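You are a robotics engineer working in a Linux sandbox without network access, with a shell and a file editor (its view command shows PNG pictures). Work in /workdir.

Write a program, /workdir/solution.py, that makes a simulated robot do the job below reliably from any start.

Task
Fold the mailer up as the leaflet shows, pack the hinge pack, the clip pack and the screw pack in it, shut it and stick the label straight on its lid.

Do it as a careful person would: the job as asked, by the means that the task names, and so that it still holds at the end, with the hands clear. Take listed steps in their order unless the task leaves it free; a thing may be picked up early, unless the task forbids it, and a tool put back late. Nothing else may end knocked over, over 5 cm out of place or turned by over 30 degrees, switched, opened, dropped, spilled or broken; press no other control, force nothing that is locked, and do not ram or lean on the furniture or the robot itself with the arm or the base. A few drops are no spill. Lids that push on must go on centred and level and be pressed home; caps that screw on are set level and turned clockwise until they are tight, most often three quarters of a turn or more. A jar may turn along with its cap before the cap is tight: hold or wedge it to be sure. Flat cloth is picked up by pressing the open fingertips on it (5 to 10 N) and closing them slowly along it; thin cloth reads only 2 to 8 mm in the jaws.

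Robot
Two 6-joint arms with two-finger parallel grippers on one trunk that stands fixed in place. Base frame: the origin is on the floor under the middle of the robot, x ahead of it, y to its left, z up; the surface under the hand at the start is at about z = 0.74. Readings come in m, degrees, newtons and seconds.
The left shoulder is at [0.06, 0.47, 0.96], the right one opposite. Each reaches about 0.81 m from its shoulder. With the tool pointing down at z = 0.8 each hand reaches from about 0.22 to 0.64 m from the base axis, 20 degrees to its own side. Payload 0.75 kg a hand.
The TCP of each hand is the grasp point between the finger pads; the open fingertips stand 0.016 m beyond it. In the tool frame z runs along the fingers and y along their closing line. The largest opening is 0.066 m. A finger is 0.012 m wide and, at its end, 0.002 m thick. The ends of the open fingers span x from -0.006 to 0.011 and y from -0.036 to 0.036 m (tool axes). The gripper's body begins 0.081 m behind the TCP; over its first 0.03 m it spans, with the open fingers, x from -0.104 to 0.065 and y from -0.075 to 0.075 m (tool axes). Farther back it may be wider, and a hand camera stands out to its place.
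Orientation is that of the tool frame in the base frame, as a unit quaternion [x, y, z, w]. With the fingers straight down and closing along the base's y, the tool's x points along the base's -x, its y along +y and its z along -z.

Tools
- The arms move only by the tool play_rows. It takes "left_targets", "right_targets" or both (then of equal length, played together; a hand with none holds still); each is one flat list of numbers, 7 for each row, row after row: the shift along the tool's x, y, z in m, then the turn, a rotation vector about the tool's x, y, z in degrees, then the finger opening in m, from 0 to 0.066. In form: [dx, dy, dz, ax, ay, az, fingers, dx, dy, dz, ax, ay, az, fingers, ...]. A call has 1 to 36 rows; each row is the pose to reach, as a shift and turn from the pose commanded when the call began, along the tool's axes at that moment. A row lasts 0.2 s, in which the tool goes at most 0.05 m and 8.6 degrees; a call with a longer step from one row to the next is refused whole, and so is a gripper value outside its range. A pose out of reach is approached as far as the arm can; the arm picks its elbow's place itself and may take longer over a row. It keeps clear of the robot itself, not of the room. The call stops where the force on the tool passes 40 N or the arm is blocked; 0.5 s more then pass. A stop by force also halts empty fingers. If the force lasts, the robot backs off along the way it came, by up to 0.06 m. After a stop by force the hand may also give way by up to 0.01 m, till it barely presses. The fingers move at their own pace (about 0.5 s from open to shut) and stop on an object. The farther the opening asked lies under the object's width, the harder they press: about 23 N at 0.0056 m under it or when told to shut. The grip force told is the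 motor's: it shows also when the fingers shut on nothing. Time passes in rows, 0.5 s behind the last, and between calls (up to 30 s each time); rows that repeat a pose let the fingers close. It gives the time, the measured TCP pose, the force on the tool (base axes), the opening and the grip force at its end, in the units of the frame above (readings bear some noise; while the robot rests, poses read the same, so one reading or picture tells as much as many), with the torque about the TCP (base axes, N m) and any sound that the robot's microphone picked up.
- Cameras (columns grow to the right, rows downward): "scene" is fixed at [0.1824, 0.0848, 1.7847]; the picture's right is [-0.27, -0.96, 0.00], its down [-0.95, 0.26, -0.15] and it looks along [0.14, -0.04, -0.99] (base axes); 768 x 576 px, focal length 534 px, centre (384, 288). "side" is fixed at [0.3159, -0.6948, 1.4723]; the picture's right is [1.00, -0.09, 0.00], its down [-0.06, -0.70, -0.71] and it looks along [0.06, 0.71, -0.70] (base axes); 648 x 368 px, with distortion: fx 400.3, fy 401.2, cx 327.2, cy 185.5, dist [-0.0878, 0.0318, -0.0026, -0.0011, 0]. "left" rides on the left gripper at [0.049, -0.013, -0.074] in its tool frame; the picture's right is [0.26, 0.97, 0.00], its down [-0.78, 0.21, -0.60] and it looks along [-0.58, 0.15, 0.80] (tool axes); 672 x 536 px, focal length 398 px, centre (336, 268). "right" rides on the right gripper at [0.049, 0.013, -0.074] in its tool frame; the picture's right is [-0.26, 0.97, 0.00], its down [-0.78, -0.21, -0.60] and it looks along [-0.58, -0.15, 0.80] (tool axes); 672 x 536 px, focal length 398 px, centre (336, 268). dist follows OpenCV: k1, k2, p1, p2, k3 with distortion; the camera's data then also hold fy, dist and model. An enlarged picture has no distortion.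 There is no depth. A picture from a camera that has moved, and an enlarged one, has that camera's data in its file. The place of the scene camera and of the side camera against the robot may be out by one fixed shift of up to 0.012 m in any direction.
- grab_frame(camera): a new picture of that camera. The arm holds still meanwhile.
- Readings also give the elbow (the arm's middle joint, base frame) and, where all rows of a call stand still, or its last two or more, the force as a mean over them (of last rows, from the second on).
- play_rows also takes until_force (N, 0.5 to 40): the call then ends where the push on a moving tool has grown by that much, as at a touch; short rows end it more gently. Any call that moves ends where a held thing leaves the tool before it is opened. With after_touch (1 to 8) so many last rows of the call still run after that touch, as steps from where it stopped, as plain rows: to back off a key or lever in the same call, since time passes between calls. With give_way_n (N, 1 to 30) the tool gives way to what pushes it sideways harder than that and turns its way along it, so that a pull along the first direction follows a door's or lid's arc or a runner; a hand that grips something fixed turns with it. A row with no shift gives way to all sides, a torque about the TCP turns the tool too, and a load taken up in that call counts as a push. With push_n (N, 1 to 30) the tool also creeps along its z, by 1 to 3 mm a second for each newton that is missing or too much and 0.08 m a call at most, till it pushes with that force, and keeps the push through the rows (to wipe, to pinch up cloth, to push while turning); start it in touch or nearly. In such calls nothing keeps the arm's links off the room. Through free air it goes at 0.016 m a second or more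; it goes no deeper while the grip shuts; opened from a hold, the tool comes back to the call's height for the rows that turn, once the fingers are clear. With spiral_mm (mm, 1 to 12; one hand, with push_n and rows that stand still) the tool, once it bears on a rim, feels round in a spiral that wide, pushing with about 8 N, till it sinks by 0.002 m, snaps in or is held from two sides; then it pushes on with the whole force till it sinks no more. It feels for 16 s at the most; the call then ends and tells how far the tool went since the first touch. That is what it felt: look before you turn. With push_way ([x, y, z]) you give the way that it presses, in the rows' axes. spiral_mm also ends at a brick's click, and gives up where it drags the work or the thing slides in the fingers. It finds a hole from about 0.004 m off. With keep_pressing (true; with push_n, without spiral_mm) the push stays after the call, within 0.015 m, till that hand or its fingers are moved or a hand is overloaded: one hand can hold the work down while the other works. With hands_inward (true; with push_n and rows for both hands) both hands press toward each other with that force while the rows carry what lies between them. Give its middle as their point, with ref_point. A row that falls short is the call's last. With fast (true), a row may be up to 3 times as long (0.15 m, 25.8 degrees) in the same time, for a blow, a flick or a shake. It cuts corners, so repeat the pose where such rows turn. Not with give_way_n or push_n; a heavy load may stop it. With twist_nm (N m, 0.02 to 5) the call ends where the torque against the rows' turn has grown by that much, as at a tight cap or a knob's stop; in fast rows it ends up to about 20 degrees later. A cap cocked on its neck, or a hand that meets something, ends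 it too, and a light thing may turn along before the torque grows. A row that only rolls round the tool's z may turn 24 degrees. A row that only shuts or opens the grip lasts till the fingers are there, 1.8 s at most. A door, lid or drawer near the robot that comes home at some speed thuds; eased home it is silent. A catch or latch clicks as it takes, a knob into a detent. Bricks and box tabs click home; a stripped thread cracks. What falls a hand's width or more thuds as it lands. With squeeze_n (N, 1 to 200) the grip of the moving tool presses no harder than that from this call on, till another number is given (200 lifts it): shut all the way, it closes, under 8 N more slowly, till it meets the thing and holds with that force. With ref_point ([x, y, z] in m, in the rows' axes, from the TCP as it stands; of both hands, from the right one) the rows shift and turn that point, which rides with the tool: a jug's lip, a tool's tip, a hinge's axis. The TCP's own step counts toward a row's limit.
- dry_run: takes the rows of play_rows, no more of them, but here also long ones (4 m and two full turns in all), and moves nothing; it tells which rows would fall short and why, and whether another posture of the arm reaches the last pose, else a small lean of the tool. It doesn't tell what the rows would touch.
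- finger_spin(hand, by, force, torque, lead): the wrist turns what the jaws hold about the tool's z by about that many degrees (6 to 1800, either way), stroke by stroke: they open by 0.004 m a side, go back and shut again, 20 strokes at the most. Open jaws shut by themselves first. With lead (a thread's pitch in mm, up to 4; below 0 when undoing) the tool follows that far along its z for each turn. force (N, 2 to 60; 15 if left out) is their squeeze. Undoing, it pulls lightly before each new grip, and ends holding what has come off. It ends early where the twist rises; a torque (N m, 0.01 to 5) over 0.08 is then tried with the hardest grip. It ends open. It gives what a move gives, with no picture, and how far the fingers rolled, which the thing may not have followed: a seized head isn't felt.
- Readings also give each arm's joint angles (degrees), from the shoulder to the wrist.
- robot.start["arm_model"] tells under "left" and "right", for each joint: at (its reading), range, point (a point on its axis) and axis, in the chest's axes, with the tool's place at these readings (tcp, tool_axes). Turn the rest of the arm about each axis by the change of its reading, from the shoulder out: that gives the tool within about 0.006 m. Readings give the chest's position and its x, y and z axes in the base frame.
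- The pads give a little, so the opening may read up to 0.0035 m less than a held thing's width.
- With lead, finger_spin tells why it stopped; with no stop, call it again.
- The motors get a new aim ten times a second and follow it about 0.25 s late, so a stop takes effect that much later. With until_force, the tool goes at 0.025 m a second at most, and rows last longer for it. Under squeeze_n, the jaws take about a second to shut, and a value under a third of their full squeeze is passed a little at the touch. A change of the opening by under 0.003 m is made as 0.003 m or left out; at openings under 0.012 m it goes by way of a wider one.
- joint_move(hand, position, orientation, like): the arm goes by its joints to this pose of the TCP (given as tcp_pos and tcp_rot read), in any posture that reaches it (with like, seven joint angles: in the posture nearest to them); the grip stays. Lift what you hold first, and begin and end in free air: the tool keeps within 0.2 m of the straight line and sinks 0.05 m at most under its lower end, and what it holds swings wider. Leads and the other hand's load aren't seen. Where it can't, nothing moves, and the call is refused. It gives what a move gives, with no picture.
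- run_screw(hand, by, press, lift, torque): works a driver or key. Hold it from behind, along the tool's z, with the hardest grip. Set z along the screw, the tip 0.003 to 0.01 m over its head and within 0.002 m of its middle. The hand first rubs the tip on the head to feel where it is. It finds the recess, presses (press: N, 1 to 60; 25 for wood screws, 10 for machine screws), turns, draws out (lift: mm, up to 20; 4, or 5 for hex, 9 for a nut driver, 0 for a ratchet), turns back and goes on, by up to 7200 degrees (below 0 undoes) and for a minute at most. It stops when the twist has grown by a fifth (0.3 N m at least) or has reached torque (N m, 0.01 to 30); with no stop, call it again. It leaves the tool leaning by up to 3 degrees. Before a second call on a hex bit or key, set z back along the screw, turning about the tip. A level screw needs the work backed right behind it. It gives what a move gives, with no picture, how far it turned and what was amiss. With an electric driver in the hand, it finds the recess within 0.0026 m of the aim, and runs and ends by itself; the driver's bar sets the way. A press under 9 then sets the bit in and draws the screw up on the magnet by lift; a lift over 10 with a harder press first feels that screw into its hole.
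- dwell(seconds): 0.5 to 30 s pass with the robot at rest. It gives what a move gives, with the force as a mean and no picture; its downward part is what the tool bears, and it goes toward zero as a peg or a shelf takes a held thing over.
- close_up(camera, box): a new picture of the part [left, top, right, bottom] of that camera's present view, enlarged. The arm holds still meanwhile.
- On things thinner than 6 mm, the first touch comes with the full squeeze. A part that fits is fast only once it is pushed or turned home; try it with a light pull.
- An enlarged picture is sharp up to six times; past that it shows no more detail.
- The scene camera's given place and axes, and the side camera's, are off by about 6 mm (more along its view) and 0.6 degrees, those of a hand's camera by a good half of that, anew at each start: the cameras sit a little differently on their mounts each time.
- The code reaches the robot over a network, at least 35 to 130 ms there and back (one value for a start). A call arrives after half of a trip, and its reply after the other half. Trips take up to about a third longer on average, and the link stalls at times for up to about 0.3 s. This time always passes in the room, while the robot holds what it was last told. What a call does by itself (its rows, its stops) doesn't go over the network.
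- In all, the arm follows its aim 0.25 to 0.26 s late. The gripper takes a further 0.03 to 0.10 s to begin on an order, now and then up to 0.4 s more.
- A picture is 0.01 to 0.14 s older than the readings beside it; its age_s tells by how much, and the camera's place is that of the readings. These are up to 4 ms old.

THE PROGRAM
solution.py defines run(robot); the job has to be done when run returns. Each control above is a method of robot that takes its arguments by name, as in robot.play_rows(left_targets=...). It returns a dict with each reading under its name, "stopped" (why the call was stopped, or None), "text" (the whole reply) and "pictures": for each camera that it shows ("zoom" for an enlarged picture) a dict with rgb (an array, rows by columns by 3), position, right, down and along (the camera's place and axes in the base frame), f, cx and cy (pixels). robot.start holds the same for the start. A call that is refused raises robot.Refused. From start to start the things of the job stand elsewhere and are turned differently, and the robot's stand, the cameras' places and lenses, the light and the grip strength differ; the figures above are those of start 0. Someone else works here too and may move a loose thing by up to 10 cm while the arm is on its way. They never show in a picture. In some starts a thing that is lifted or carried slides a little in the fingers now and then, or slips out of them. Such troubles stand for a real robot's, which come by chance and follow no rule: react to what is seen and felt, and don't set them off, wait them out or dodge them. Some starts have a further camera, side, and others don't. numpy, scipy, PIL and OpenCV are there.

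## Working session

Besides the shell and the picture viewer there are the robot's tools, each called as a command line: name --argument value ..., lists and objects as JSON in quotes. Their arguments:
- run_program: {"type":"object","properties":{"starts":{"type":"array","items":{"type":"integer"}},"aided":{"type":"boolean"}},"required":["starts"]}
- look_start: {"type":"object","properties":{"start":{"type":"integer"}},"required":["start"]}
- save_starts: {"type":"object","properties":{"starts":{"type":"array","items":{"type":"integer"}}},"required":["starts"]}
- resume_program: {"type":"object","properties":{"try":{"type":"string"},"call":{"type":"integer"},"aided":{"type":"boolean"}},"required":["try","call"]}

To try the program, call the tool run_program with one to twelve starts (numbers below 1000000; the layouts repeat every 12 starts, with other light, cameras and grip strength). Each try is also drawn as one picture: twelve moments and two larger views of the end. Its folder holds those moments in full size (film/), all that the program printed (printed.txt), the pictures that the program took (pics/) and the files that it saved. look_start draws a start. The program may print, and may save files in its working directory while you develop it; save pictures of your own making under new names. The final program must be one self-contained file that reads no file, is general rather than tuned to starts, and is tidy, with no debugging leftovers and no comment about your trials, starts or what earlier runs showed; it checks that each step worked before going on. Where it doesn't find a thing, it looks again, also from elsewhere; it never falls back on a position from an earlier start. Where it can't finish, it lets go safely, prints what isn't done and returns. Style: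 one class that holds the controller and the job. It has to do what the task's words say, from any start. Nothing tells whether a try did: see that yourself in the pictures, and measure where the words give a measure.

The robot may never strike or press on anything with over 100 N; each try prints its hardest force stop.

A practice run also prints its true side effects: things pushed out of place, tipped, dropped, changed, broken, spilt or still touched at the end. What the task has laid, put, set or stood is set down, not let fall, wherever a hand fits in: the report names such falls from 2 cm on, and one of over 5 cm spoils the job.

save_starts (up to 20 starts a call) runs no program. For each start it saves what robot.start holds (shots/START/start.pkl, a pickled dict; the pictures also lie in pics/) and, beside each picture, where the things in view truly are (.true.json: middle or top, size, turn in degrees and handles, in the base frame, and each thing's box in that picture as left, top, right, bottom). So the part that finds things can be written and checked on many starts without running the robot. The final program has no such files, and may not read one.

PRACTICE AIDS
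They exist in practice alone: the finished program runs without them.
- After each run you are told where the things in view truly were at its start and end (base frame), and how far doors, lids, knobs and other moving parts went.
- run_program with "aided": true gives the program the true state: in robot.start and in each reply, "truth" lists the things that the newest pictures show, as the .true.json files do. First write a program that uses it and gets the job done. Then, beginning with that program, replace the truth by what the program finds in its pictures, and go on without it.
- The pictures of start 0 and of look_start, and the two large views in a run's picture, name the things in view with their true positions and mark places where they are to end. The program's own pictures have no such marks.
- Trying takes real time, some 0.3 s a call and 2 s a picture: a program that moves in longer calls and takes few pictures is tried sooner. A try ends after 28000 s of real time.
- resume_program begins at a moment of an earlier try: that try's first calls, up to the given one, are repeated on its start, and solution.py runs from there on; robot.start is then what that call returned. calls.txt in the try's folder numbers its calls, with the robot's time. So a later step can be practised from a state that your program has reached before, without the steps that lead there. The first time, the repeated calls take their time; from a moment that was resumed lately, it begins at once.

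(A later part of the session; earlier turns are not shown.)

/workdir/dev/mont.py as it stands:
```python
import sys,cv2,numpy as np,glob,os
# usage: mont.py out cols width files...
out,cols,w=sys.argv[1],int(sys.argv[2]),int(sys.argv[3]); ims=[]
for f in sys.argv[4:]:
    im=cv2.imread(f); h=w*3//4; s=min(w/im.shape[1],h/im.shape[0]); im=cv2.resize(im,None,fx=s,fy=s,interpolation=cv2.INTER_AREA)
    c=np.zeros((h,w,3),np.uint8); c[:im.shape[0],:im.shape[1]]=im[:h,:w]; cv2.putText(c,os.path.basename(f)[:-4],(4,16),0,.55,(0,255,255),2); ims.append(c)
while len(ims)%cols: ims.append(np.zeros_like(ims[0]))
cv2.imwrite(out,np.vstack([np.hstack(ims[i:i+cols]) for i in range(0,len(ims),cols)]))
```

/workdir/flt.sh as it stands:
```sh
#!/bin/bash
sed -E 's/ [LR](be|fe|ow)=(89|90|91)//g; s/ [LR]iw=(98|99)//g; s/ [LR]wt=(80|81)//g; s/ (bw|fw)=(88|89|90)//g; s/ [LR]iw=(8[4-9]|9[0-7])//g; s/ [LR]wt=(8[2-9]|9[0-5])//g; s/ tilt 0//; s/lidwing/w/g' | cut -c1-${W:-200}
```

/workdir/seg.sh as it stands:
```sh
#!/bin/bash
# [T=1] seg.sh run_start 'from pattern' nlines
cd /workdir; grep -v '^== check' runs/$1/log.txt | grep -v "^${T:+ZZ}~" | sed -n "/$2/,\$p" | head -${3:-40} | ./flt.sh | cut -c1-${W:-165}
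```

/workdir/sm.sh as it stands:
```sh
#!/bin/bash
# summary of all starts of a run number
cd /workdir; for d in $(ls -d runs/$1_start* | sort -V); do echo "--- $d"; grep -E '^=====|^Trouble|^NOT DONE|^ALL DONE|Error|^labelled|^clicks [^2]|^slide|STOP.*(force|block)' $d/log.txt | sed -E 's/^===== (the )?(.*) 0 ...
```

run_program --starts '[5,6,7,8,9,10]' --aided true

```text
start 5: the program ran to its end; ended at 227 s after 174 calls; force stops 0; side effects: none; picture: runs/094_start5/film.png
truly, at the start (base frame, m): mailer middle [0.425, -0.042, 0.741], turned 75.0 degrees; hinge pack middle [0.348, 0.477, 0.748], turned 92.0 degrees; mailer inside top [0.421, -0.041, 0.743], turned 75.0 degrees; clip pack middle [0.49, 0.266, 0.748], turned -87.0 degrees; screw pack middle [0.505, 0.356, 0.748], turned -62.0 degrees; label middle [0.528, -0.341, 0.815], turned -76.0 degrees; mailer left back ear middle [0.317, -0.136, 0.741], turned to 0.0 degrees (shut 90.0, open 0.0); mailer back wall middle [0.346, -0.021, 0.741], turned to -0.0 degrees (shut 90.0, open 0.0); mailer left outer wall middle [0.393, -0.164, 0.741], turned to -0.0 degrees (shut 90.0, open 0.0); mailer left lid wing middle [0.241, -0.104, 0.741], turned to 0.0 degrees (shut 90.0, open 0.0); mailer left wall top middle [0.385, -0.194, 0.741], turned to 0.0 degrees (shut 90.0, open 0.0); mailer lid middle [0.269, 0.0, 0.741], turned to -0.0 degrees (shut 90.0, open 0.0); mailer left inner wall middle [0.377, -0.223, 0.741], turned to 0.0 degrees (shut 90.0, open 0.0); mailer right inner wall middle [0.474, 0.139, 0.741], turned to 0.0 degrees (shut 90.0, open 0.0); mailer left front ear middle [0.472, -0.177, 0.741], turned to -0.0 degrees (shut 90.0, open 0.0); mailer front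 wall middle [0.504, -0.063, 0.741], turned to 0.0 degrees (shut 90.0, open 0.0)
truly, at the end (base frame, m): mailer middle [0.34, -0.021, 0.742], turned -88.0 degrees; hinge pack middle [0.348, 0.477, 0.748], turned 92.0 degrees; mailer inside top [0.344, -0.02, 0.743], turned -88.0 degrees; clip pack middle [0.49, 0.266, 0.748], turned -87.0 degrees; screw pack middle [0.505, 0.356, 0.748], turned -62.0 degrees; label middle [0.528, -0.341, 0.815], turned -76.0 degrees; mailer left back ear middle [0.415, 0.101, 0.742], turned to 0.2 degrees (shut 90.0, open 0.0); mailer left outer wall middle [0.335, 0.105, 0.742], turned to 0.0 degrees (shut 90.0, open 0.0); mailer back wall middle [0.421, -0.017, 0.742], turned to -0.0 degrees (shut 90.0, open 0.0); mailer left wall top middle [0.334, 0.136, 0.742], turned to 0.1 degrees (shut 90.0, open 0.0); mailer left lid wing middle [0.498, 0.093, 0.742], turned to 0.1 degrees (shut 90.0, open 0.0); mailer left inner wall middle [0.332, 0.166, 0.742], turned to 0.0 degrees (shut 90.0, open 0.0); mailer lid middle [0.501, -0.014, 0.742], turned to 0.0 degrees (shut 90.0, open 0.0); mailer left front ear middle [0.255, 0.095, 0.742], turned to 0.0 degrees (shut 90.0, open 0.0); mailer front wall middle [0.258, -0.024, 0.742], turned to 0.0 degrees (shut 90.0, open 0.0); mailer tuck flap middle [0.577, -0.012, 0.742], turned to 0.1 degrees (shut 90.0, open 0.0)
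truly, parts that move: mailer left back ear turns from 90 (shut) to 0 (open) degrees: 0 at the start, 0 to 0.2 on the way, 0.2 at the end; mailer back wall turns from 90 (shut) to 0 (open) degrees: -0 at the start, -0.1 to -0 on the way, -0 at the end; mailer left outer wall turns from 90 (shut) to 0 (open) degrees: -0 at the start, -0 to 0.1 on the way, 0 at the end; mailer left lid wing turns from 90 (shut) to 0 (open) degrees: 0 at the start, 0 to 0.2 on the way, 0.1 at the end; mailer left wall top turns from 90 (shut) to 0 (open) degrees: 0 at the start, 0 to 0.1 on the way, 0.1 at the end; mailer lid turns from 90 (shut) to 0 (open) degrees: -0 at the start, -0 to -0 on the way, 0 at the end; mailer left inner wall turns from 90 (shut) to 0 (open) degrees: 0 at the start, 0 to 0 on the way, 0 at the end; mailer right inner wall turns from 90 (shut) to 0 (open) degrees: 0 at the start, 0 to 0 on the way, 0 at the end

start 6: the program ran to its end; ended at 1454 s after 958 calls; force stops 0; side effects: none; picture: runs/094_start6/film.png
truly, at the start (base frame, m): mailer middle [0.508, 0.098, 0.741], turned 86.0 degrees; hinge pack middle [0.343, 0.304, 0.748], turned 1.0 degrees; mailer inside top [0.504, 0.098, 0.743], turned 86.0 degrees; clip pack middle [0.611, 0.44, 0.748], turned -79.0 degrees; screw pack middle [0.447, 0.422, 0.748], turned -105.0 degrees; label middle [0.46, -0.365, 0.815], turned -56.0 degrees; mailer right lid wing middle [0.353, 0.215, 0.741], turned to 0.0 degrees (shut 90.0, open 0.0); mailer right back ear middle [0.435, 0.221, 0.741], turned to 0.0 degrees (shut 90.0, open 0.0); mailer right inner wall middle [0.52, 0.284, 0.741], turned to 0.0 degrees (shut 90.0, open 0.0); mailer right wall top middle [0.518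, 0.254, 0.741], turned to 0.0 degrees (shut 90.0, open 0.0); mailer right outer wall middle [0.516, 0.223, 0.741], turned to -0.0 degrees (shut 90.0, open 0.0); mailer lid middle [0.347, 0.108, 0.741], turned to -0.0 degrees (shut 90.0, open 0.0); mailer tuck flap middle [0.271, 0.113, 0.741], turned to -0.0 degrees (shut 90.0, open 0.0); mailer left lid wing middle [0.339, 0.001, 0.741], turned to 0.0 degrees (shut 90.0, open 0.0); mailer back wall middle [0.426, 0.103, 0.741], turned to -0.0 degrees (shut 90.0, open 0.0); mailer left back ear middle [0.42, -0.016, 0.741], turned to 0.0 degrees (shut 90.0, open 0.0)
truly, at the end (base frame, m): mailer middle [0.375, 0.041, 0.741], turned -90.0 degrees; hinge pack middle [0.383, -0.006, 0.751], turned -180.0 degrees; mailer inside top [0.379, 0.041, 0.743], turned -90.0 degrees; clip pack middle [0.378, 0.094, 0.751], turned -180.0 degrees; screw pack middle [0.381, 0.045, 0.751], turned -179.0 degrees; label middle [0.376, 0.017, 0.796], turned -90.0 degrees; label feeder middle [0.493, -0.343, 0.777], turned -56.0 degrees; mailer left wall top middle [0.374, 0.136, 0.796], turned to 94.0 degrees (shut 90.0, open 0.0); mailer left front ear middle [0.343, 0.136, 0.768], turned to 89.5 degrees (shut 90.0, open 0.0); mailer left outer wall middle [0.374, 0.139, 0.769], turned to 89.5 degrees (shut 90.0, open 0.0); mailer left inner wall middle [0.374, 0.132, 0.769], turned to 85.2 degrees (shut 90.0, open 0.0); mailer left lid wing middle [0.375, 0.127, 0.774], turned to 91.9 degrees (shut 90.0, open 0.0); mailer left back ear middle [0.404, 0.136, 0.767], turned to 89.5 degrees (shut 90.0, open 0.0); mailer right wall top middle [0.375, -0.055, 0.796], turned to 93.6 degrees (shut 90.0, open 0.0); mailer right front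 ear middle [0.345, -0.055, 0.768], turned to 89.5 degrees (shut 90.0, open 0.0); mailer right outer wall middle [0.375, -0.058, 0.769], turned to 89.5 degrees (shut 90.0, open 0.0)
truly, parts that move: mailer right lid wing turns from 90 (shut) to 0 (open) degrees: 0 at the start, 0 to 168.6 on the way, 96.6 at the end; mailer right back ear turns from 90 (shut) to 0 (open) degrees: 0 at the start, -12.9 to 159.9 on the way, 89.5 at the end; mailer right inner wall turns from 90 (shut) to 0 (open) degrees: 0 at the start, 0 to 106.6 on the way, 85.6 at the end; mailer right wall top turns from 90 (shut) to 0 (open) degrees: 0 at the start, -1.3 to 98.3 on the way, 93.6 at the end; mailer right outer wall turns from 90 (shut) to 0 (open) degrees: -0 at the start, -0 to 90.6 on the way, 89.5 at the end; mailer lid turns from 90 (shut) to 0 (open) degrees: -0 at the start, -5.8 to 91.5 on the way, 91.5 at the end; mailer tuck flap turns from 90 (shut) to 0 (open) degrees: -0 at the start, -0 to 119.4 on the way, 88 at the end; mailer left lid wing turns from 90 (shut) to 0 (open) degrees: 0 at the start, -0.6 to 161.2 on the way, 91.9 at the end

start 7: the program ran to its end; ended at 1378 s after 878 calls; force stops 1, the hardest at 44 N; side effects: none; picture: runs/094_start7/film.png
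truly, at the start (base frame, m): mailer middle [0.354, -0.072, 0.741], turned -92.0 degrees; hinge pack middle [0.525, 0.358, 0.748], turned 7.0 degrees; mailer inside top [0.358, -0.073, 0.743], turned -92.0 degrees; clip pack middle [0.441, 0.27, 0.748], turned 37.0 degrees; screw pack middle [0.287, 0.274, 0.748], turned -92.0 degrees; label middle [0.457, -0.408, 0.815], turned -115.0 degrees; mailer right outer wall middle [0.349, -0.198, 0.741], turned to -0.0 degrees (shut 90.0, open 0.0); mailer right front ear middle [0.27, -0.188, 0.741], turned to -0.0 degrees (shut 90.0, open 0.0); mailer front wall middle [0.273, -0.07, 0.741], turned to 0.0 degrees (shut 90.0, open 0.0); mailer right wall top middle [0.348, -0.229, 0.741], turned to 0.0 degrees (shut 90.0, open 0.0); mailer right back ear middle [0.43, -0.194, 0.741], turned to 0.0 degrees (shut 90.0, open 0.0); mailer back wall middle [0.436, -0.075, 0.741], turned to -0.0 degrees (shut 90.0, open 0.0); mailer right inner wall middle [0.347, -0.26, 0.741], turned to 0.0 degrees (shut 90.0, open 0.0); mailer left front ear middle [0.278, 0.049, 0.741], turned to -0.0 degrees (shut 90.0, open 0.0); mailer left inner wall middle [0.361, 0.115, 0.741], turned to 0.0 degrees (shut 90.0, open 0.0); mailer left wall top middle [0.36, 0.084, 0.741], turned to 0.0 degrees (shut 90.0, open 0.0)
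truly, at the end (base frame, m): mailer middle [0.353, 0.043, 0.741], turned -73.0 degrees; hinge pack middle [0.384, -0.01, 0.751], turned 25.0 degrees; mailer inside top [0.357, 0.044, 0.743], turned -73.0 degrees; clip pack middle [0.345, 0.096, 0.751], turned -163.0 degrees; screw pack middle [0.374, 0.047, 0.751], turned -149.0 degrees; label middle [0.457, -0.408, 0.815], turned -115.0 degrees; label feeder middle [0.494, -0.426, 0.777], turned -115.0 degrees; mailer left wall top middle [0.326, 0.134, 0.796], turned to 92.2 degrees (shut 90.0, open 0.0); mailer left lid wing middle [0.325, 0.125, 0.787], turned to 90.8 degrees (shut 90.0, open 0.0); mailer left outer wall middle [0.325, 0.137, 0.769], turned to 89.5 degrees (shut 90.0, open 0.0); mailer left back ear middle [0.354, 0.143, 0.767], turned to 89.5 degrees (shut 90.0, open 0.0); mailer left inner wall middle [0.327, 0.13, 0.769], turned to 87.0 degrees (shut 90.0, open 0.0); mailer left front ear middle [0.296, 0.125, 0.768], turned to 89.5 degrees (shut 90.0, open 0.0); mailer lid middle [0.354, 0.043, 0.806], turned to 78.2 degrees (shut 90.0, open 0.0); mailer right wall top middle [0.381, -0.048, 0.796], turned to 94.1 degrees (shut 90.0, open 0.0); mailer right front ear middle [0.351, -0.057, 0.768], turned to 89.6 degrees (shut 90.0, open 0.0)
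truly, parts that move: mailer right outer wall turns from 90 (shut) to 0 (open) degrees: -0 at the start, -0 to 90.6 on the way, 89.5 at the end; mailer right front ear turns from 90 (shut) to 0 (open) degrees: -0 at the start, -41.8 to 162.5 on the way, 89.6 at the end; mailer front wall turns from 90 (shut) to 0 (open) degrees: 0 at the start, 0 to 150.1 on the way, 89.1 at the end; mailer right wall top turns from 90 (shut) to 0 (open) degrees: 0 at the start, -0.1 to 98.8 on the way, 94.1 at the end; mailer right back ear turns from 90 (shut) to 0 (open) degrees: 0 at the start, -13.2 to 147.8 on the way, 89.5 at the end; mailer back wall turns from 90 (shut) to 0 (open) degrees: -0 at the start, -0 to 148.3 on the way, 91.3 at the end; mailer right inner wall turns from 90 (shut) to 0 (open) degrees: 0 at the start, 0 to 104.4 on the way, 85.2 at the end; mailer left front ear turns from 90 (shut) to 0 (open) degrees: -0 at the start, -41.8 to 151.5 on the way, 89.5 at the end

start 8: the program ran to its end; ended at 790 s after 476 calls; force stops 0; side effects: none; picture: runs/094_start8/film.png
truly, at the start (base frame, m): mailer middle [0.362, 0.045, 0.741], turned -106.0 degrees; hinge pack middle [0.403, 0.446, 0.748], turned 23.0 degrees; mailer inside top [0.365, 0.044, 0.743], turned -106.0 degrees; clip pack middle [0.505, 0.281, 0.748], turned -174.0 degrees; screw pack middle [0.555, 0.214, 0.748], turned 92.0 degrees; label middle [0.396, -0.329, 0.815], turned -90.0 degrees; mailer left inner wall middle [0.412, 0.226, 0.741], turned to 0.0 degrees (shut 90.0, open 0.0); mailer left wall top middle [0.404, 0.197, 0.741], turned to 0.0 degrees (shut 90.0, open 0.0); mailer left outer wall middle [0.395, 0.167, 0.741], turned to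 -0.0 degrees (shut 90.0, open 0.0); mailer left front ear middle [0.316, 0.181, 0.741], turned to -0.0 degrees (shut 90.0, open 0.0); mailer left back ear middle [0.471, 0.138, 0.741], turned to 0.0 degrees (shut 90.0, open 0.0); mailer right front ear middle [0.253, -0.047, 0.741], turned to -0.0 degrees (shut 90.0, open 0.0); mailer right outer wall middle [0.328, -0.076, 0.741], turned to -0.0 degrees (shut 90.0, open 0.0); mailer right wall top middle [0.32, -0.106, 0.741], turned to 0.0 degrees (shut 90.0, open 0.0); mailer front wall middle [0.283, 0.067, 0.741], turned to 0.0 degrees (shut 90.0, open 0.0); mailer left lid wing middle [0.547, 0.105, 0.741], turned to 0.0 degrees (shut 90.0, open 0.0)
truly, at the end (base frame, m): mailer middle [0.365, -0.027, 0.741], turned -88.0 degrees; hinge pack middle [0.403, 0.446, 0.748], turned 23.0 degrees; mailer inside top [0.369, -0.027, 0.743], turned -88.0 degrees; clip pack middle [0.504, 0.289, 0.748], turned 176.0 degrees; screw pack middle [0.312, 0.293, 0.748], turned 92.0 degrees; label middle [0.396, -0.329, 0.815], turned -90.0 degrees; label feeder middle [0.436, -0.329, 0.777], turned -90.0 degrees; mailer right inner wall middle [0.37, -0.215, 0.742], turned to 0.0 degrees (shut 90.0, open 0.0); mailer right lid wing middle [0.431, -0.133, 0.849], turned to 0.1 degrees (shut 90.0, open 0.0); mailer right wall top middle [0.369, -0.184, 0.742], turned to -0.0 degrees (shut 90.0, open 0.0); mailer right front ear middle [0.301, -0.145, 0.767], turned to -29.9 degrees (shut 90.0, open 0.0); mailer right outer wall middle [0.368, -0.153, 0.742], turned to 0.4 degrees (shut 90.0, open 0.0); mailer right back ear middle [0.429, -0.144, 0.767], turned to -11.0 degrees (shut 90.0, open 0.0); mailer left wall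 top middle [0.361, 0.105, 0.788], turned to 32.8 degrees (shut 90.0, open 0.0); mailer left lid wing middle [0.423, 0.081, 0.85], turned to 6.3 degrees (shut 90.0, open 0.0); mailer left inner wall middle [0.362, 0.08, 0.801], turned to 74.2 degrees (shut 90.0, open 0.0)
truly, parts that move: mailer left inner wall turns from 90 (shut) to 0 (open) degrees: 0 at the start, 0 to 135.9 on the way, 74.2 at the end; mailer left wall top turns from 90 (shut) to 0 (open) degrees: 0 at the start, -1.3 to 60.1 on the way, 32.8 at the end; mailer left outer wall turns from 90 (shut) to 0 (open) degrees: -0 at the start, -0 to 90.6 on the way, 51.7 at the end; mailer left front ear turns from 90 (shut) to 0 (open) degrees: -0 at the start, -56.7 to 147.8 on the way, 84.4 at the end; mailer left back ear turns from 90 (shut) to 0 (open) degrees: 0 at the start, -25.1 to 143.7 on the way, 90.5 at the end; mailer right front ear turns from 90 (shut) to 0 (open) degrees: -0 at the start, -56.7 to -0 on the way, -29.9 at the end; mailer right outer wall turns from 90 (shut) to 0 (open) degrees: -0 at the start, -0 to 0.6 on the way, 0.4 at the end; mailer right wall top turns from 90 (shut) to 0 (open) degrees: 0 at the start, -0.2 to 0 on the way, -0 at the end

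start 9: the program ran to its end; ended at 1633 s after 995 calls; force stops 0; side effects: none; picture: runs/094_start9/film.png
truly, at the start (base frame, m): mailer middle [0.315, -0.093, 0.741], turned -113.0 degrees; hinge pack middle [0.574, 0.249, 0.748], turned 100.0 degrees; mailer inside top [0.319, -0.094, 0.743], turned -113.0 degrees; clip pack middle [0.352, 0.274, 0.748], turned 154.0 degrees; screw pack middle [0.239, 0.28, 0.748], turned -44.0 degrees; label middle [0.536, -0.411, 0.815], turned -113.0 degrees; mailer left inner wall middle [0.389, 0.079, 0.741], turned to 0.0 degrees (shut 90.0, open 0.0); mailer left wall top middle [0.377, 0.052, 0.741], turned to 0.0 degrees (shut 90.0, open 0.0); mailer left front ear middle [0.288, 0.048, 0.741], turned to -0.0 degrees (shut 90.0, open 0.0); mailer left outer wall middle [0.365, 0.023, 0.741], turned to -0.0 degrees (shut 90.0, open 0.0); mailer left back ear middle [0.436, -0.015, 0.741], turned to 0.0 degrees (shut 90.0, open 0.0); mailer front wall middle [0.241, -0.061, 0.741], turned to 0.0 degrees (shut 90.0, open 0.0); mailer right front ear middle [0.195, -0.17, 0.741], turned to -0.0 degrees (shut 90.0, open 0.0); mailer right outer wall middle [0.266, -0.209, 0.741], turned to -0.0 degrees (shut 90.0, open 0.0); mailer right wall top middle [0.254, -0.237, 0.741], turned to 0.0 degrees (shut 90.0, open 0.0); mailer back wall middle [0.39, -0.125, 0.741], turned to -0.0 degrees (shut 90.0, open 0.0)
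truly, at the end (base frame, m): mailer middle [0.375, 0.034, 0.742], turned -79.0 degrees; hinge pack middle [0.402, -0.019, 0.752], turned 9.0 degrees; mailer inside top [0.379, 0.034, 0.743], turned -79.0 degrees; clip pack middle [0.379, 0.084, 0.752], turned 11.0 degrees; screw pack middle [0.396, 0.036, 0.752], turned -153.0 degrees; label middle [0.536, -0.411, 0.815], turned -113.0 degrees; mailer left wall top middle [0.358, 0.127, 0.796], turned to 92.5 degrees (shut 90.0, open 0.0); mailer left lid wing middle [0.358, 0.117, 0.802], turned to 95.0 degrees (shut 90.0, open 0.0); mailer left outer wall middle [0.357, 0.13, 0.769], turned to 89.5 degrees (shut 90.0, open 0.0); label feeder middle [0.573, -0.427, 0.777], turned -113.0 degrees; mailer left front ear middle [0.328, 0.121, 0.768], turned to 89.5 degrees (shut 90.0, open 0.0); mailer left back ear middle [0.388, 0.133, 0.768], turned to 89.5 degrees (shut 90.0, open 0.0); mailer left inner wall middle [0.358, 0.123, 0.769], turned to 86.8 degrees (shut 90.0, open 0.0); mailer lid middle [0.384, 0.035, 0.82], turned to 65.0 degrees (shut 90.0, open 0.0); mailer right wall top middle [0.393, -0.06, 0.796], turned to 95.1 degrees (shut 90.0, open 0.0); mailer tuck flap middle [0.331, 0.025, 0.82], turned to 100.8 degrees (shut 90.0, open 0.0)
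truly, parts that move: mailer left inner wall turns from 90 (shut) to 0 (open) degrees: 0 at the start, 0 to 106.4 on the way, 86.8 at the end; mailer left wall top turns from 90 (shut) to 0 (open) degrees: 0 at the start, 0 to 98.5 on the way, 92.5 at the end; mailer left front ear turns from 90 (shut) to 0 (open) degrees: -0 at the start, -39 to 149.3 on the way, 89.5 at the end; mailer left outer wall turns from 90 (shut) to 0 (open) degrees: -0 at the start, -0 to 90.5 on the way, 89.5 at the end; mailer left back ear turns from 90 (shut) to 0 (open) degrees: 0 at the start, -27.9 to 145.2 on the way, 89.5 at the end; mailer front wall turns from 90 (shut) to 0 (open) degrees: 0 at the start, 0 to 149.4 on the way, 89.5 at the end; mailer right front ear turns from 90 (shut) to 0 (open) degrees: -0 at the start, -39 to 164 on the way, 89.5 at the end; mailer right outer wall turns from 90 (shut) to 0 (open) degrees: -0 at the start, -0 to 90.5 on the way, 89.5 at the end

start 10: the program ran to its end; ended at 1373 s after 908 calls; force stops 0; side effects: none; picture: runs/094_start10/film.png
truly, at the start (base frame, m): mailer middle [0.409, -0.11, 0.741], turned 58.0 degrees; hinge pack middle [0.45, 0.251, 0.748], turned -151.0 degrees; mailer inside top [0.406, -0.108, 0.743], turned 58.0 degrees; clip pack middle [0.342, 0.339, 0.748], turned -58.0 degrees; screw pack middle [0.627, 0.353, 0.748], turned -71.0 degrees; label middle [0.432, -0.352, 0.815], turned -99.0 degrees; mailer back wall middle [0.339, -0.067, 0.741], turned to -0.0 degrees (shut 90.0, open 0.0); mailer left back ear middle [0.278, -0.169, 0.741], turned to 0.0 degrees (shut 90.0, open 0.0); mailer left outer wall middle [0.343, -0.217, 0.741], turned to -0.0 degrees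 (shut 90.0, open 0.0); mailer left wall top middle [0.326, -0.243, 0.741], turned to 0.0 degrees (shut 90.0, open 0.0); mailer left lid wing middle [0.215, -0.116, 0.741], turned to 0.0 degrees (shut 90.0, open 0.0); mailer lid middle [0.272, -0.025, 0.741], turned to -0.0 degrees (shut 90.0, open 0.0); mailer left inner wall middle [0.311, -0.269, 0.741], turned to 0.0 degrees (shut 90.0, open 0.0); mailer left front ear middle [0.415, -0.253, 0.741], turned to -0.0 degrees (shut 90.0, open 0.0); mailer front wall middle [0.478, -0.153, 0.741], turned to 0.0 degrees (shut 90.0, open 0.0); mailer right back ear middle [0.403, 0.033, 0.741], turned to 0.0 degrees (shut 90.0, open 0.0)
truly, at the end (base frame, m): mailer middle [0.381, 0.045, 0.741], turned -85.0 degrees; hinge pack middle [0.394, -0.001, 0.751], turned -175.0 degrees; mailer inside top [0.385, 0.045, 0.743], turned -85.0 degrees; clip pack middle [0.385, 0.096, 0.751], turned -177.0 degrees; screw pack middle [0.391, 0.048, 0.751], turned 4.0 degrees; label middle [0.432, -0.352, 0.815], turned -99.0 degrees; label feeder middle [0.472, -0.358, 0.777], turned -99.0 degrees; mailer left wall top middle [0.373, 0.14, 0.796], turned to 91.6 degrees (shut 90.0, open 0.0); mailer left front ear middle [0.343, 0.137, 0.768], turned to 89.5 degrees (shut 90.0, open 0.0); mailer left outer wall middle [0.373, 0.143, 0.769], turned to 89.5 degrees (shut 90.0, open 0.0); mailer left inner wall middle [0.374, 0.136, 0.769], turned to 87.7 degrees (shut 90.0, open 0.0); mailer left lid wing middle [0.375, 0.131, 0.774], turned to 92.3 degrees (shut 90.0, open 0.0); mailer left back ear middle [0.403, 0.142, 0.767], turned to 89.5 degrees (shut 90.0, open 0.0); mailer right wall top middle [0.389, -0.05, 0.796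], turned to 93.2 degrees (shut 90.0, open 0.0); mailer lid middle [0.381, 0.045, 0.794], turned to 91.5 degrees (shut 90.0, open 0.0); mailer right front ear middle [0.358, -0.053, 0.768], turned to 89.5 degrees (shut 90.0, open 0.0)
truly, parts that move: mailer back wall turns from 90 (shut) to 0 (open) degrees: -0 at the start, -0.1 to 145.5 on the way, 91.1 at the end; mailer left back ear turns from 90 (shut) to 0 (open) degrees: 0 at the start, -21.7 to 141.5 on the way, 89.5 at the end; mailer left outer wall turns from 90 (shut) to 0 (open) degrees: -0 at the start, -0 to 90.8 on the way, 89.5 at the end; mailer left wall top turns from 90 (shut) to 0 (open) degrees: 0 at the start, 0 to 96.5 on the way, 91.6 at the end; mailer left lid wing turns from 90 (shut) to 0 (open) degrees: 0 at the start, 0 to 165.3 on the way, 92.3 at the end; mailer lid turns from 90 (shut) to 0 (open) degrees: -0 at the start, -5.8 to 91.5 on the way, 91.5 at the end; mailer left inner wall turns from 90 (shut) to 0 (open) degrees: 0 at the start, 0 to 109.2 on the way, 87.7 at the end; mailer left front ear turns from 90 (shut) to 0 (open) degrees: -0 at the start, -35.6 to 151.9 on the way, 89.5 at the end
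```

```bash
cd /workdir; ./sm.sh 094
```

```text
--- runs/094_start5
NOT DONE finding the blank the left hand cannot reach [330. 300. 940.] 
--- runs/094_start6
walls; left end; right end; hinge pack; clip pack; screw pack; tuck flap; left wing; right wing; shutting the lid; **shutting the lid 1@722; **shutting the lid 2@780; label; Trouble with the label: a hand fell short of its way labelled (array([23.72,  0.43, 56.43]), np.float64(-0.7270704597918893)) 1.0 pressing the label down; ALL DONE 
--- runs/094_start7
walls; left end; right end; hinge pack; Trouble with the hinge pack: the hinge pack is not in the fingers **hinge pack 1@516; clip pack; screw pack; tuck flap; left wing; right wing; **right wing 1@667; shutting the lid; STOP 711 stopped in row 19 (left hand): the force on the tool passed its limit at 44 N (the readings are from after the stop); the commanded pose is n Trouble with shutting the lid: stopped in row 19 (left hand): the force on the tool passed its limit at 44 N (the readings are from after the stop); t **shutting the lid 1@722; **shutting the lid 2@771; **shutting the lid 3@831; Trouble with shutting the lid: a hand fell short of its way NOT DONE shutting the lid 4 tries did not do it 
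--- runs/094_start8
slide screw pack [562.27 205.93 756.42] [320.   290.   756.42] walls; left end; clicks 0 **left inner wall 1@396; Trouble with the left inner wall: a hand fell short of its way **left inner wall 2@419; Trouble with the left inner wall: a hand fell short of its way **left inner wall 3@454; Trouble with the left inner wall: a hand fell short of its way NOT DONE the left inner wall 4 tries did not do it 
--- runs/094_start9
slide hinge pack [568.1  253.04 756.6 ] [520.  290.  756.6] walls; left end; right end; hinge pack; clip pack; screw pack; tuck flap; left wing; right wing; **right wing 1@689; shutting the lid; **shutting the lid 1@769; **shutting the lid 2@814; **shutting the lid 3@897; NOT DONE shutting the lid 4 tries did not do it 
--- runs/094_start10
slide hinge pack [446.12 249.59 756.79] [440.   290.   756.79] walls; left end; right end; hinge pack; clip pack; screw pack; tuck flap; left wing; right wing; shutting the lid; **shutting the lid 1@768; **shutting the lid 2@814; **shutting the lid 3@862; NOT DONE shutting the lid 4 tries did not do it 
```

```bash
cd /workdir; sed -i 's/s\/ (bw|fw)=(88|89|90)\/\/g/s\/ (bw|fw)=(88|89|90)\/\/g; s\/ [LR]iw=(8[4-9]|9[0-7])\/\/g; s\/ [LR]wt=(8[2-9]|9[0-5])\/\/g; s\/ tilt 0\/\/; s\/lidwing\/w\/g/' flt.sh; for s in 6 10; do echo "-- $s"; ./seg.sh 094_start$s 'tuck flap 0' 150 | sed '/the label 0/,$d;/shutting the lid 2/,$d' | grep -v 'more\|^held\|held thing'; done
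```

```text
-- 6
===== the tuck flap 0 602 917.3
  #52 held box [ 1. -0.  3.] 0 tilt 1 
  #53 clamped box [ 1. -0.  2.] 0  Lw=7 lid=-2 tuckflap=1
  #54 tuck box [2. 1. 1.] -1  Lw=7 lid=1 tuckflap=113
  #55 look box [0. 1. 1.] 0  Lw=7 tuckflap=65
     fit 0.968 [377.4  37.4] -87.7 front=90 back=89
  #56 look box [1. 0. 1.] 0  Lw=7 lid=1 tuckflap=65
     fit 0.833 [377.8  38.3] -87.8 front=91(90) back=90(89) tuck=61(65)
===== the left wing 0 632 957.6
  #57 held box [0. 1. 1.] 0  Lw=7
  #58  box [0. 1. 1.] 0  Lw=157 lid=-5 tuckflap=65
  #59 look box [1. 0. 1.] 0  Lw=92 tuckflap=65
     fit 0.99 [377.8  37.7] -87.5 front=90 back=89 wingL=93(92)
===== the right wing 0 653 1009.0
  #60 held box [1. 0. 1.] 0 
  #61  box [1. 0. 1.] 0  lid=-6 Rw=165 tuckflap=65
  #62 look box [ 1. -0.  1.] 0  Lw=92 Rw=97 tuckflap=65
     fit 0.991 [378.   37.9] -87.5 front=90 back=90 wingR=100(97)
===== shutting the lid 0 673 1059.1
  #63 held box [ 4. -1.  2.] 2  lid=-1 Rw=97 tuckflap=65
  #64 rest box [ 3. -4.  2.] 3  Lw=92 lid=44 Rw=101 tuckflap=65
  #65 pinched box [ 3. -3.  1.] 3  Lw=92 lid=56 Rw=105 tuckflap=110
  #66 54 box [ 3. -3.  1.] 3  Lw=92 lid=63 Rw=110 tuckflap=112
  #67 61 box [ 3. -3.  1.] 3  Lw=92 lid=68 Rw=118 tuckflap=111
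  #68 66 box [ 3. -3.  1.] 3  Lw=92 lid=72 Rw=129 tuckflap=111
  #69 70 box [ 3. -3.  1.] 3  Lw=92 lid=72 Rw=130 tuckflap=106
  #70 shut box [ 3. -3.  1.] 3  Lw=92 lid=76 Rw=140 tuckflap=99
  #71 look box [0. 0. 1.] 0  Lw=92 lid=46 Rw=97 tuckflap=66
     fit 0.957 [373.7  39.1] -83.7 front=88 back=90 lid=46(46)
  #72 look box [-0.  0.  1.] 0  Lw=92 lid=46 tuckflap=66
     fit 0.897 [373.6  38.6] -83.8 front=91(90) back=90(90) lid=46(46)
===== shutting the lid 1 722 1125.2
  #73 look box [1. 1. 2.] -1  Lw=92 Rw=97 tuckflap=66
     fit 0.981 [373.8  36. ] -85.5 front=92 back=89
  #74 held box [1. 1. 1.] -1  lid=41 Rw=97 tuckflap=66
  #75 rest box [1. 1. 1.] -1  Lw=92 lid=45 Rw=97 tuckflap=66
  #76 pinched box [1. 1. 1.] -1  Lw=92 lid=56 Rw=101 tuckflap=115
  #77 54 box [1. 1. 1.] -1  Lw=92 lid=63 Rw=105 tuckflap=113
  #78 61 box [1. 1. 1.] -1  Lw=92 lid=69 Rw=116 tuckflap=116
  #79 66 box [1. 1. 1.] -1  Lw=92 lid=72 Rw=124 tuckflap=116
  #80 70 box [1. 1. 1.] -1  Lw=92 lid=73 Rw=132 tuckflap=112
  #81 shut box [1. 1. 2.] -1  Lw=92 lid=77 Rw=151 Rwt=96 tuckflap=98
  #82 look box [0. 0. 2.] 0  Lw=92 Rw=97 tuckflap=68
     fit 0.983 [372.6  36.1] -84.2 front=91 back=90 lid=46
  #83 look box [-0.  0.  2.] 0  Lw=92 lid=46 tuckflap=68
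     fit 0.899 [372.9  35.8] -84.3 front=91(89) back=90(90) lid=46(46)
-- 10
===== the tuck flap 0 643 974.8
  #53 held box [1. 2. 2.] 0 
  #54 clamped box [1. 2. 2.] 0  Lw=8 lid=-2 tuckflap=1
  #55 tuck box [2. 3. 1.] -1  Lw=8 tuckflap=112
  #56 look box [0. 2. 1.] 0  Lw=8 tuckflap=64
     fit 0.953 [385.1  41.5] -89.8 front=88 back=89
  #57 look box [3. 3. 1.] 0  Lw=8 tuckflap=64
     fit 0.863 [384.3  43.8] -90.0 front=91(89) back=89(89) tuck=61(64)
===== the left wing 0 673 1015.5
  #58 held box [0. 2. 1.] 0  Lw=8
  #59  box [0. 2. 1.] 0  Lw=158 lid=-5 tuckflap=64
  #60 look box [-0.  2.  1.] 0  Lw=92 tuckflap=64
     fit 0.971 [385.2  40.6] -89.7 front=89 back=89 wingL=94(92)
===== the right wing 0 697 1071.5
  #61 held box [-0.  2.  1.] 0 
  #62  box [-0.  2.  1.] 0  lid=-6 Rw=167 tuckflap=64
  #63 look box [-0.  2.  1.] 0  Lw=92 Rw=99 tuckflap=64
     fit 0.95 [385.5  40.7] -89.6 front=89 back=88 wingR=102(99)
===== shutting the lid 0 719 1125.5
  #64 held box [-0.  2.  1.] 0  lid=-1 Rw=99 tuckflap=64
  #65 rest box [-0.  1.  1.] 1  Lw=92 lid=75 Rw=99 tuckflap=64
  #66 pinched box [-0.  1.  1.] 1  bw=91 lid=75 Rw=99 tuckflap=64
  #67 54 box [-0.  1.  1.] 1  bw=91 lid=78 Rw=99 tuckflap=64
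  #68 61 box [-0.  1.  1.] 1  bw=91 lid=84 Rw=99 tuckflap=57
  #69 66 box [-0.  1.  1.] 1  bw=91 fw=91 lid=86 Rw=99 tuckflap=48
  #70 70 box [-0.  1.  1.] 1  bw=91 fw=91 lid=87 Rw=99 tuckflap=42
  #71 shut box [-3. -5.  2.] 4  bw=91 fw=91 lid=87 Rw=99 tuckflap=25
  #72 look box [-0.  3.  2.] -1  Lw=92 lid=54 tuckflap=47
     fit 0.991 [377.2  43.7] -85.5 front=91 back=92 lid=53(54)
  #73 look box [1. 3. 2.] 0  bw=91 fw=91 Lw=92 lid=54 tuckflap=47
     fit 0.881 [376.7  45.1] -85.6 front=92(91) back=92(91) lid=52(54)
===== shutting the lid 1 768 1190.7
  #74 held box [-0.  3.  1.] -1  bw=91 fw=91 lid=54 Rw=99 tuckflap=47
  #75 rest box [-0.  3.  1.] -1  fw=91 Lw=92 lid=54 Rw=99 tuckflap=47
  #76 pinched box [-0.  3.  1.] -1  fw=91 Lw=92 lid=62 Rw=99 tuckflap=109
  #77 54 box [-0.  3.  1.] -1  fw=91 Lw=92 lid=68 Rw=103 tuckflap=108
  #78 61 box [-0.  3.  1.] -1  fw=91 Lw=92 lid=73 Rw=113 tuckflap=106
  #79 66 box [-0.  3.  1.] -1  fw=91 lid=76 Rw=117 tuckflap=105
  #80 70 box [-0.  3.  1.] -1  lid=76 Rw=117 tuckflap=104
  #81 shut box [-0.  3.  1.] -1  lid=92 Rw=99 tuckflap=88
  #82 look box [-2.  2.  2.] 0  Lw=92 lid=92
     fit 0.959 [378.5  41.8] -85.6 front=89 back=92 lid=5(92)
```

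```bash
cd /workdir && for s in 7 9; do echo "-- $s"; ./seg.sh 094_start$s 'the right wing 0' 150 | sed '/the label 0/,$d;/shutting the lid 2/,$d' | grep -v 'more\|^held\|held thing'; done; ./seg.sh 094_start6 'shutting the lid 2' 16| grep -v 'more\|^held\|held thing'; cd runs; python3 ../dev/mont.py ../tmp/a.png 4 480 094_start6/s06[468]*side* 094_start6/s070*side* 094_start10/s06[57]*side* 094_start10/s071*side* 094_start10/s082*
```

```text
-- 7
===== the right wing 0 642 1003.2
  #63 held box [ 1. -4.  1.] 1 
TEXT 652 1029.6 the left wrist leant on something, up to 5 N
TEXT 653 1030.7 the left wrist leant on something, up to 5 N
TEXT 654 1031.7 the left wrist leant on something, up to 6 N
  #64  box [-34.  -7.   1.] -17  bw=91 lid=10 Rw=30 tuckflap=47
  #65 look box [-9. -1.  1.] 0  Lw=91 lid=1 tuckflap=52
     fit 0.531 [377.  61.] -105.2 front=84(90) back=92 wingR=80
  #66 look box [-0. -2.  1.] 0  Lw=91 lid=1 tuckflap=52
     fit 0.905 [380.2  69.3] -105.4 front=83(90) back=95 wingR=28
===== the right wing 1 667 1058.6
  #67 look box [ 1. -5.  2.] 0  Lw=91 Rw=25 tuckflap=52
     fit 0.911 [375.5  38.8] -88.5 front=81 back=95
  #68 held box [ 1. -5.  1.] 0  bw=91
  #69  box [ 1. -4.  1.] 0  lid=-5 Rw=159 tuckflap=52
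  #70 look box [ 1. -5.  1.] 0  Lw=91 Rw=93 tuckflap=52
     fit 0.902 [377.   39.1] -88.4 front=80 back=92 wingR=80(93)
===== shutting the lid 0 701 1139.5
  #71 held box [ 3. -6.  1.] 0  lid=-1 Rw=93 tuckflap=52
STOP 711 stopped in row 19 (left hand): the force on the tool passed its limit at 44 N (the readings are from after the stop); the commanded pose is now the measured
Trouble with shutting the lid: stopped in row 19 (left hand): the force on the tool passed its limit at 44 N (the readings are from after the stop); the commanded po
  #72 look box [ 1. -5.  2.] 0  Lw=91 lid=28 Rw=94 tuckflap=52
     fit 0.826 [371.3  37.9] -86.2 front=80 back=101 lid=67(28)
  #73 look box [ 1. -3.  2.] 0  bw=91 Lw=91 lid=28 tuckflap=52
     fit 0.758 [369.3  38. ] -86.3 front=83(90) back=98(91) lid=20(28)
===== shutting the lid 1 722 1172.8
  #74 held box [ 2. -6.  2.] 1  bw=91 Lw=91 lid=28 Rw=100
  #75 rest box [ 2. -6.  2.] 1  Lw=91 lid=48 Rw=106 tuckflap=62
  #76 pinched box [ 4. -5.  1.] 0  Lw=91 lid=58 Rw=110 tuckflap=116
  #77 54 box [ 4. -5.  1.] 0  Lw=91 lid=63 Rw=115 tuckflap=117
  #78 61 box [5. 0. 1.] -2  Lw=91 lid=66 Rw=131 tuckflap=116
  #79 66 box [5. 0. 1.] -2  Lw=91 lid=66 Rw=131 tuckflap=120
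  #80 70 box [5. 0. 2.] -2  lid=67 Rw=132 Rwt=96 tuckflap=117
  #81 shut box [6. 0. 2.] -2  Lw=91 lid=71 Rw=138 Rwt=96 tuckflap=100
  #82 look box [1. 4. 2.] 0  Lw=91 lid=42 Rw=93 tuckflap=70
     fit 0.925 [366.5  41.6] -84.4 front=90 back=91 lid=14(42)
-- 9
===== the right wing 0 664 1064.5
  #60 held box [4. 3. 1.] 0 
TEXT 675 1093.1 the left wrist leant on something, up to 5 N
TEXT 676 1094.4 the left wrist leant on something, up to 7 N
  #61  box [-36.  -6.   1.] -21  bw=91 lid=8 Rw=27 tuckflap=52
  #62 look box [-15.   1.   1.] -6  Lw=95 lid=3 tuckflap=52
     fit 0.199 [367.2  61.3] -104.8 front=91(90) back=94 wingR=62
  #63 look box [2. 5. 1.] 0  Lw=95 lid=3 tuckflap=52
     fit 0.951 [368.2  79.6] -110.5 front=90(90) back=91 wingR=28
===== the right wing 1 689 1121.8
  #64 look box [4. 4. 1.] -1  Lw=95 Rw=25 tuckflap=52
     fit 0.965 [373.   39.1] -89.4 front=90 back=91
  #65 held box [4. 4. 1.] -1 
  #66  box [3. 4. 1.] -1  lid=-3 Rw=165 tuckflap=52
  #67 look box [4. 4. 1.] -1  Lw=95 Rw=98 tuckflap=52
     fit 0.99 [373.1  38.9] -89.4 front=90 back=90 wingR=100(98)
===== shutting the lid 0 721 1202.5
  #68 held box [5. 3. 2.] 0  lid=1 Rw=98 tuckflap=53
  #69 rest box [5. 3. 2.] 0  Lw=95 lid=46 Rw=101 tuckflap=59
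  #70 pinched box [5. 3. 2.] 0  Lw=95 lid=52 Rw=103 tuckflap=116
  #71 54 box [5. 3. 1.] 0  Lw=95 lid=61 Rw=108 tuckflap=116
  #72 61 box [5. 3. 1.] 0  Lw=95 lid=67 Rw=116 tuckflap=116
  #73 66 box [5. 3. 1.] 0  Lw=95 lid=70 Rw=124 tuckflap=112
  #74 70 box [5. 3. 2.] 0  Lw=95 lid=71 Rw=127 tuckflap=108
  #75 shut box [5. 3. 2.] 0  Lw=95 lid=75 Rw=138 tuckflap=100
  #76 look box [3. 4. 1.] -1  Lw=95 lid=45 Rw=98 tuckflap=69
     fit 0.988 [371.7  38.3] -88.2 front=89 back=90 lid=16(45)
===== shutting the lid 1 769 1270.1
  #77 held box [3. 4. 1.] -1  lid=45 Rw=98 tuckflap=69
  #78 rest box [3. 4. 1.] -1  Lw=95 lid=75 Rw=100 tuckflap=68
  #79 pinched box [3. 4. 1.] 0  bw=91 lid=75 Rw=100 tuckflap=68
  #80 54 box [3. 4. 1.] 0  bw=91 lid=77 Rw=98 tuckflap=68
  #81 61 box [3. 4. 1.] 0  bw=91 lid=79 Rw=98 tuckflap=68
  #82 66 box [3. 4. 1.] 0  bw=91 lid=79 Rw=98 tuckflap=68
  #83 70 box [3. 4. 1.] 0  bw=91 lid=80 Rw=99 tuckflap=68
  #84 shut box [ 0. -6.  2.] 5  bw=91 lid=81 Rw=109 tuckflap=68
  #85 look box [4. 4. 2.] 0  Lw=95 lid=50 tuckflap=68
     fit 0.981 [359.4  42.2] -81.6 front=82 back=91 lid=15(50)
===== shutting the lid 2 780 1198.4
  #84 look box [0. 1. 1.] 0  Lw=92 Rw=97 tuckflap=68
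     fit 0.973 [373.4  36.4] -84.0 front=90 back=90
  #85 look box [0. 1. 1.] 0  Lw=92 Rw=95 tuckflap=68
     fit 0.916 [379.1  35.4] -82.6 front=91 back=90
  #86 look box [1. 0. 1.] 0  Lw=92 Rw=95 tuckflap=68
     fit 0.924 [379.4  34.2] -82.7 front=91 back=90
  #87 look box [1. 1. 1.] 0  Lw=92 Rw=95 tuckflap=68
     fit 0.914 [378.1  33. ] -82.3 front=91 back=90
  #88 held box [1. 1. 1.] 0  lid=37 Rw=95 tuckflap=68
  #89 rest box [1. 1. 1.] 0  Lw=92 lid=45 Rw=95 tuckflap=68
  #90 pinched box [1. 1. 1.] 0  Lw=92 lid=56 Rw=95 tuckflap=118
  #91 54 box [1. 1. 1.] 0  Lw=92 lid=62 Rw=95 tuckflap=119
  #92 61 box [1. 1. 1.] 0  Lw=92 lid=69 Rw=97 tuckflap=119
  #93 66 box [1. 1. 1.] -1  Lw=92 lid=77 Rw=97 tuckflap=119
  #94 70 box [1. 1. 1.] -1  Lw=92 lid=73 Rw=97 tuckflap=108
```

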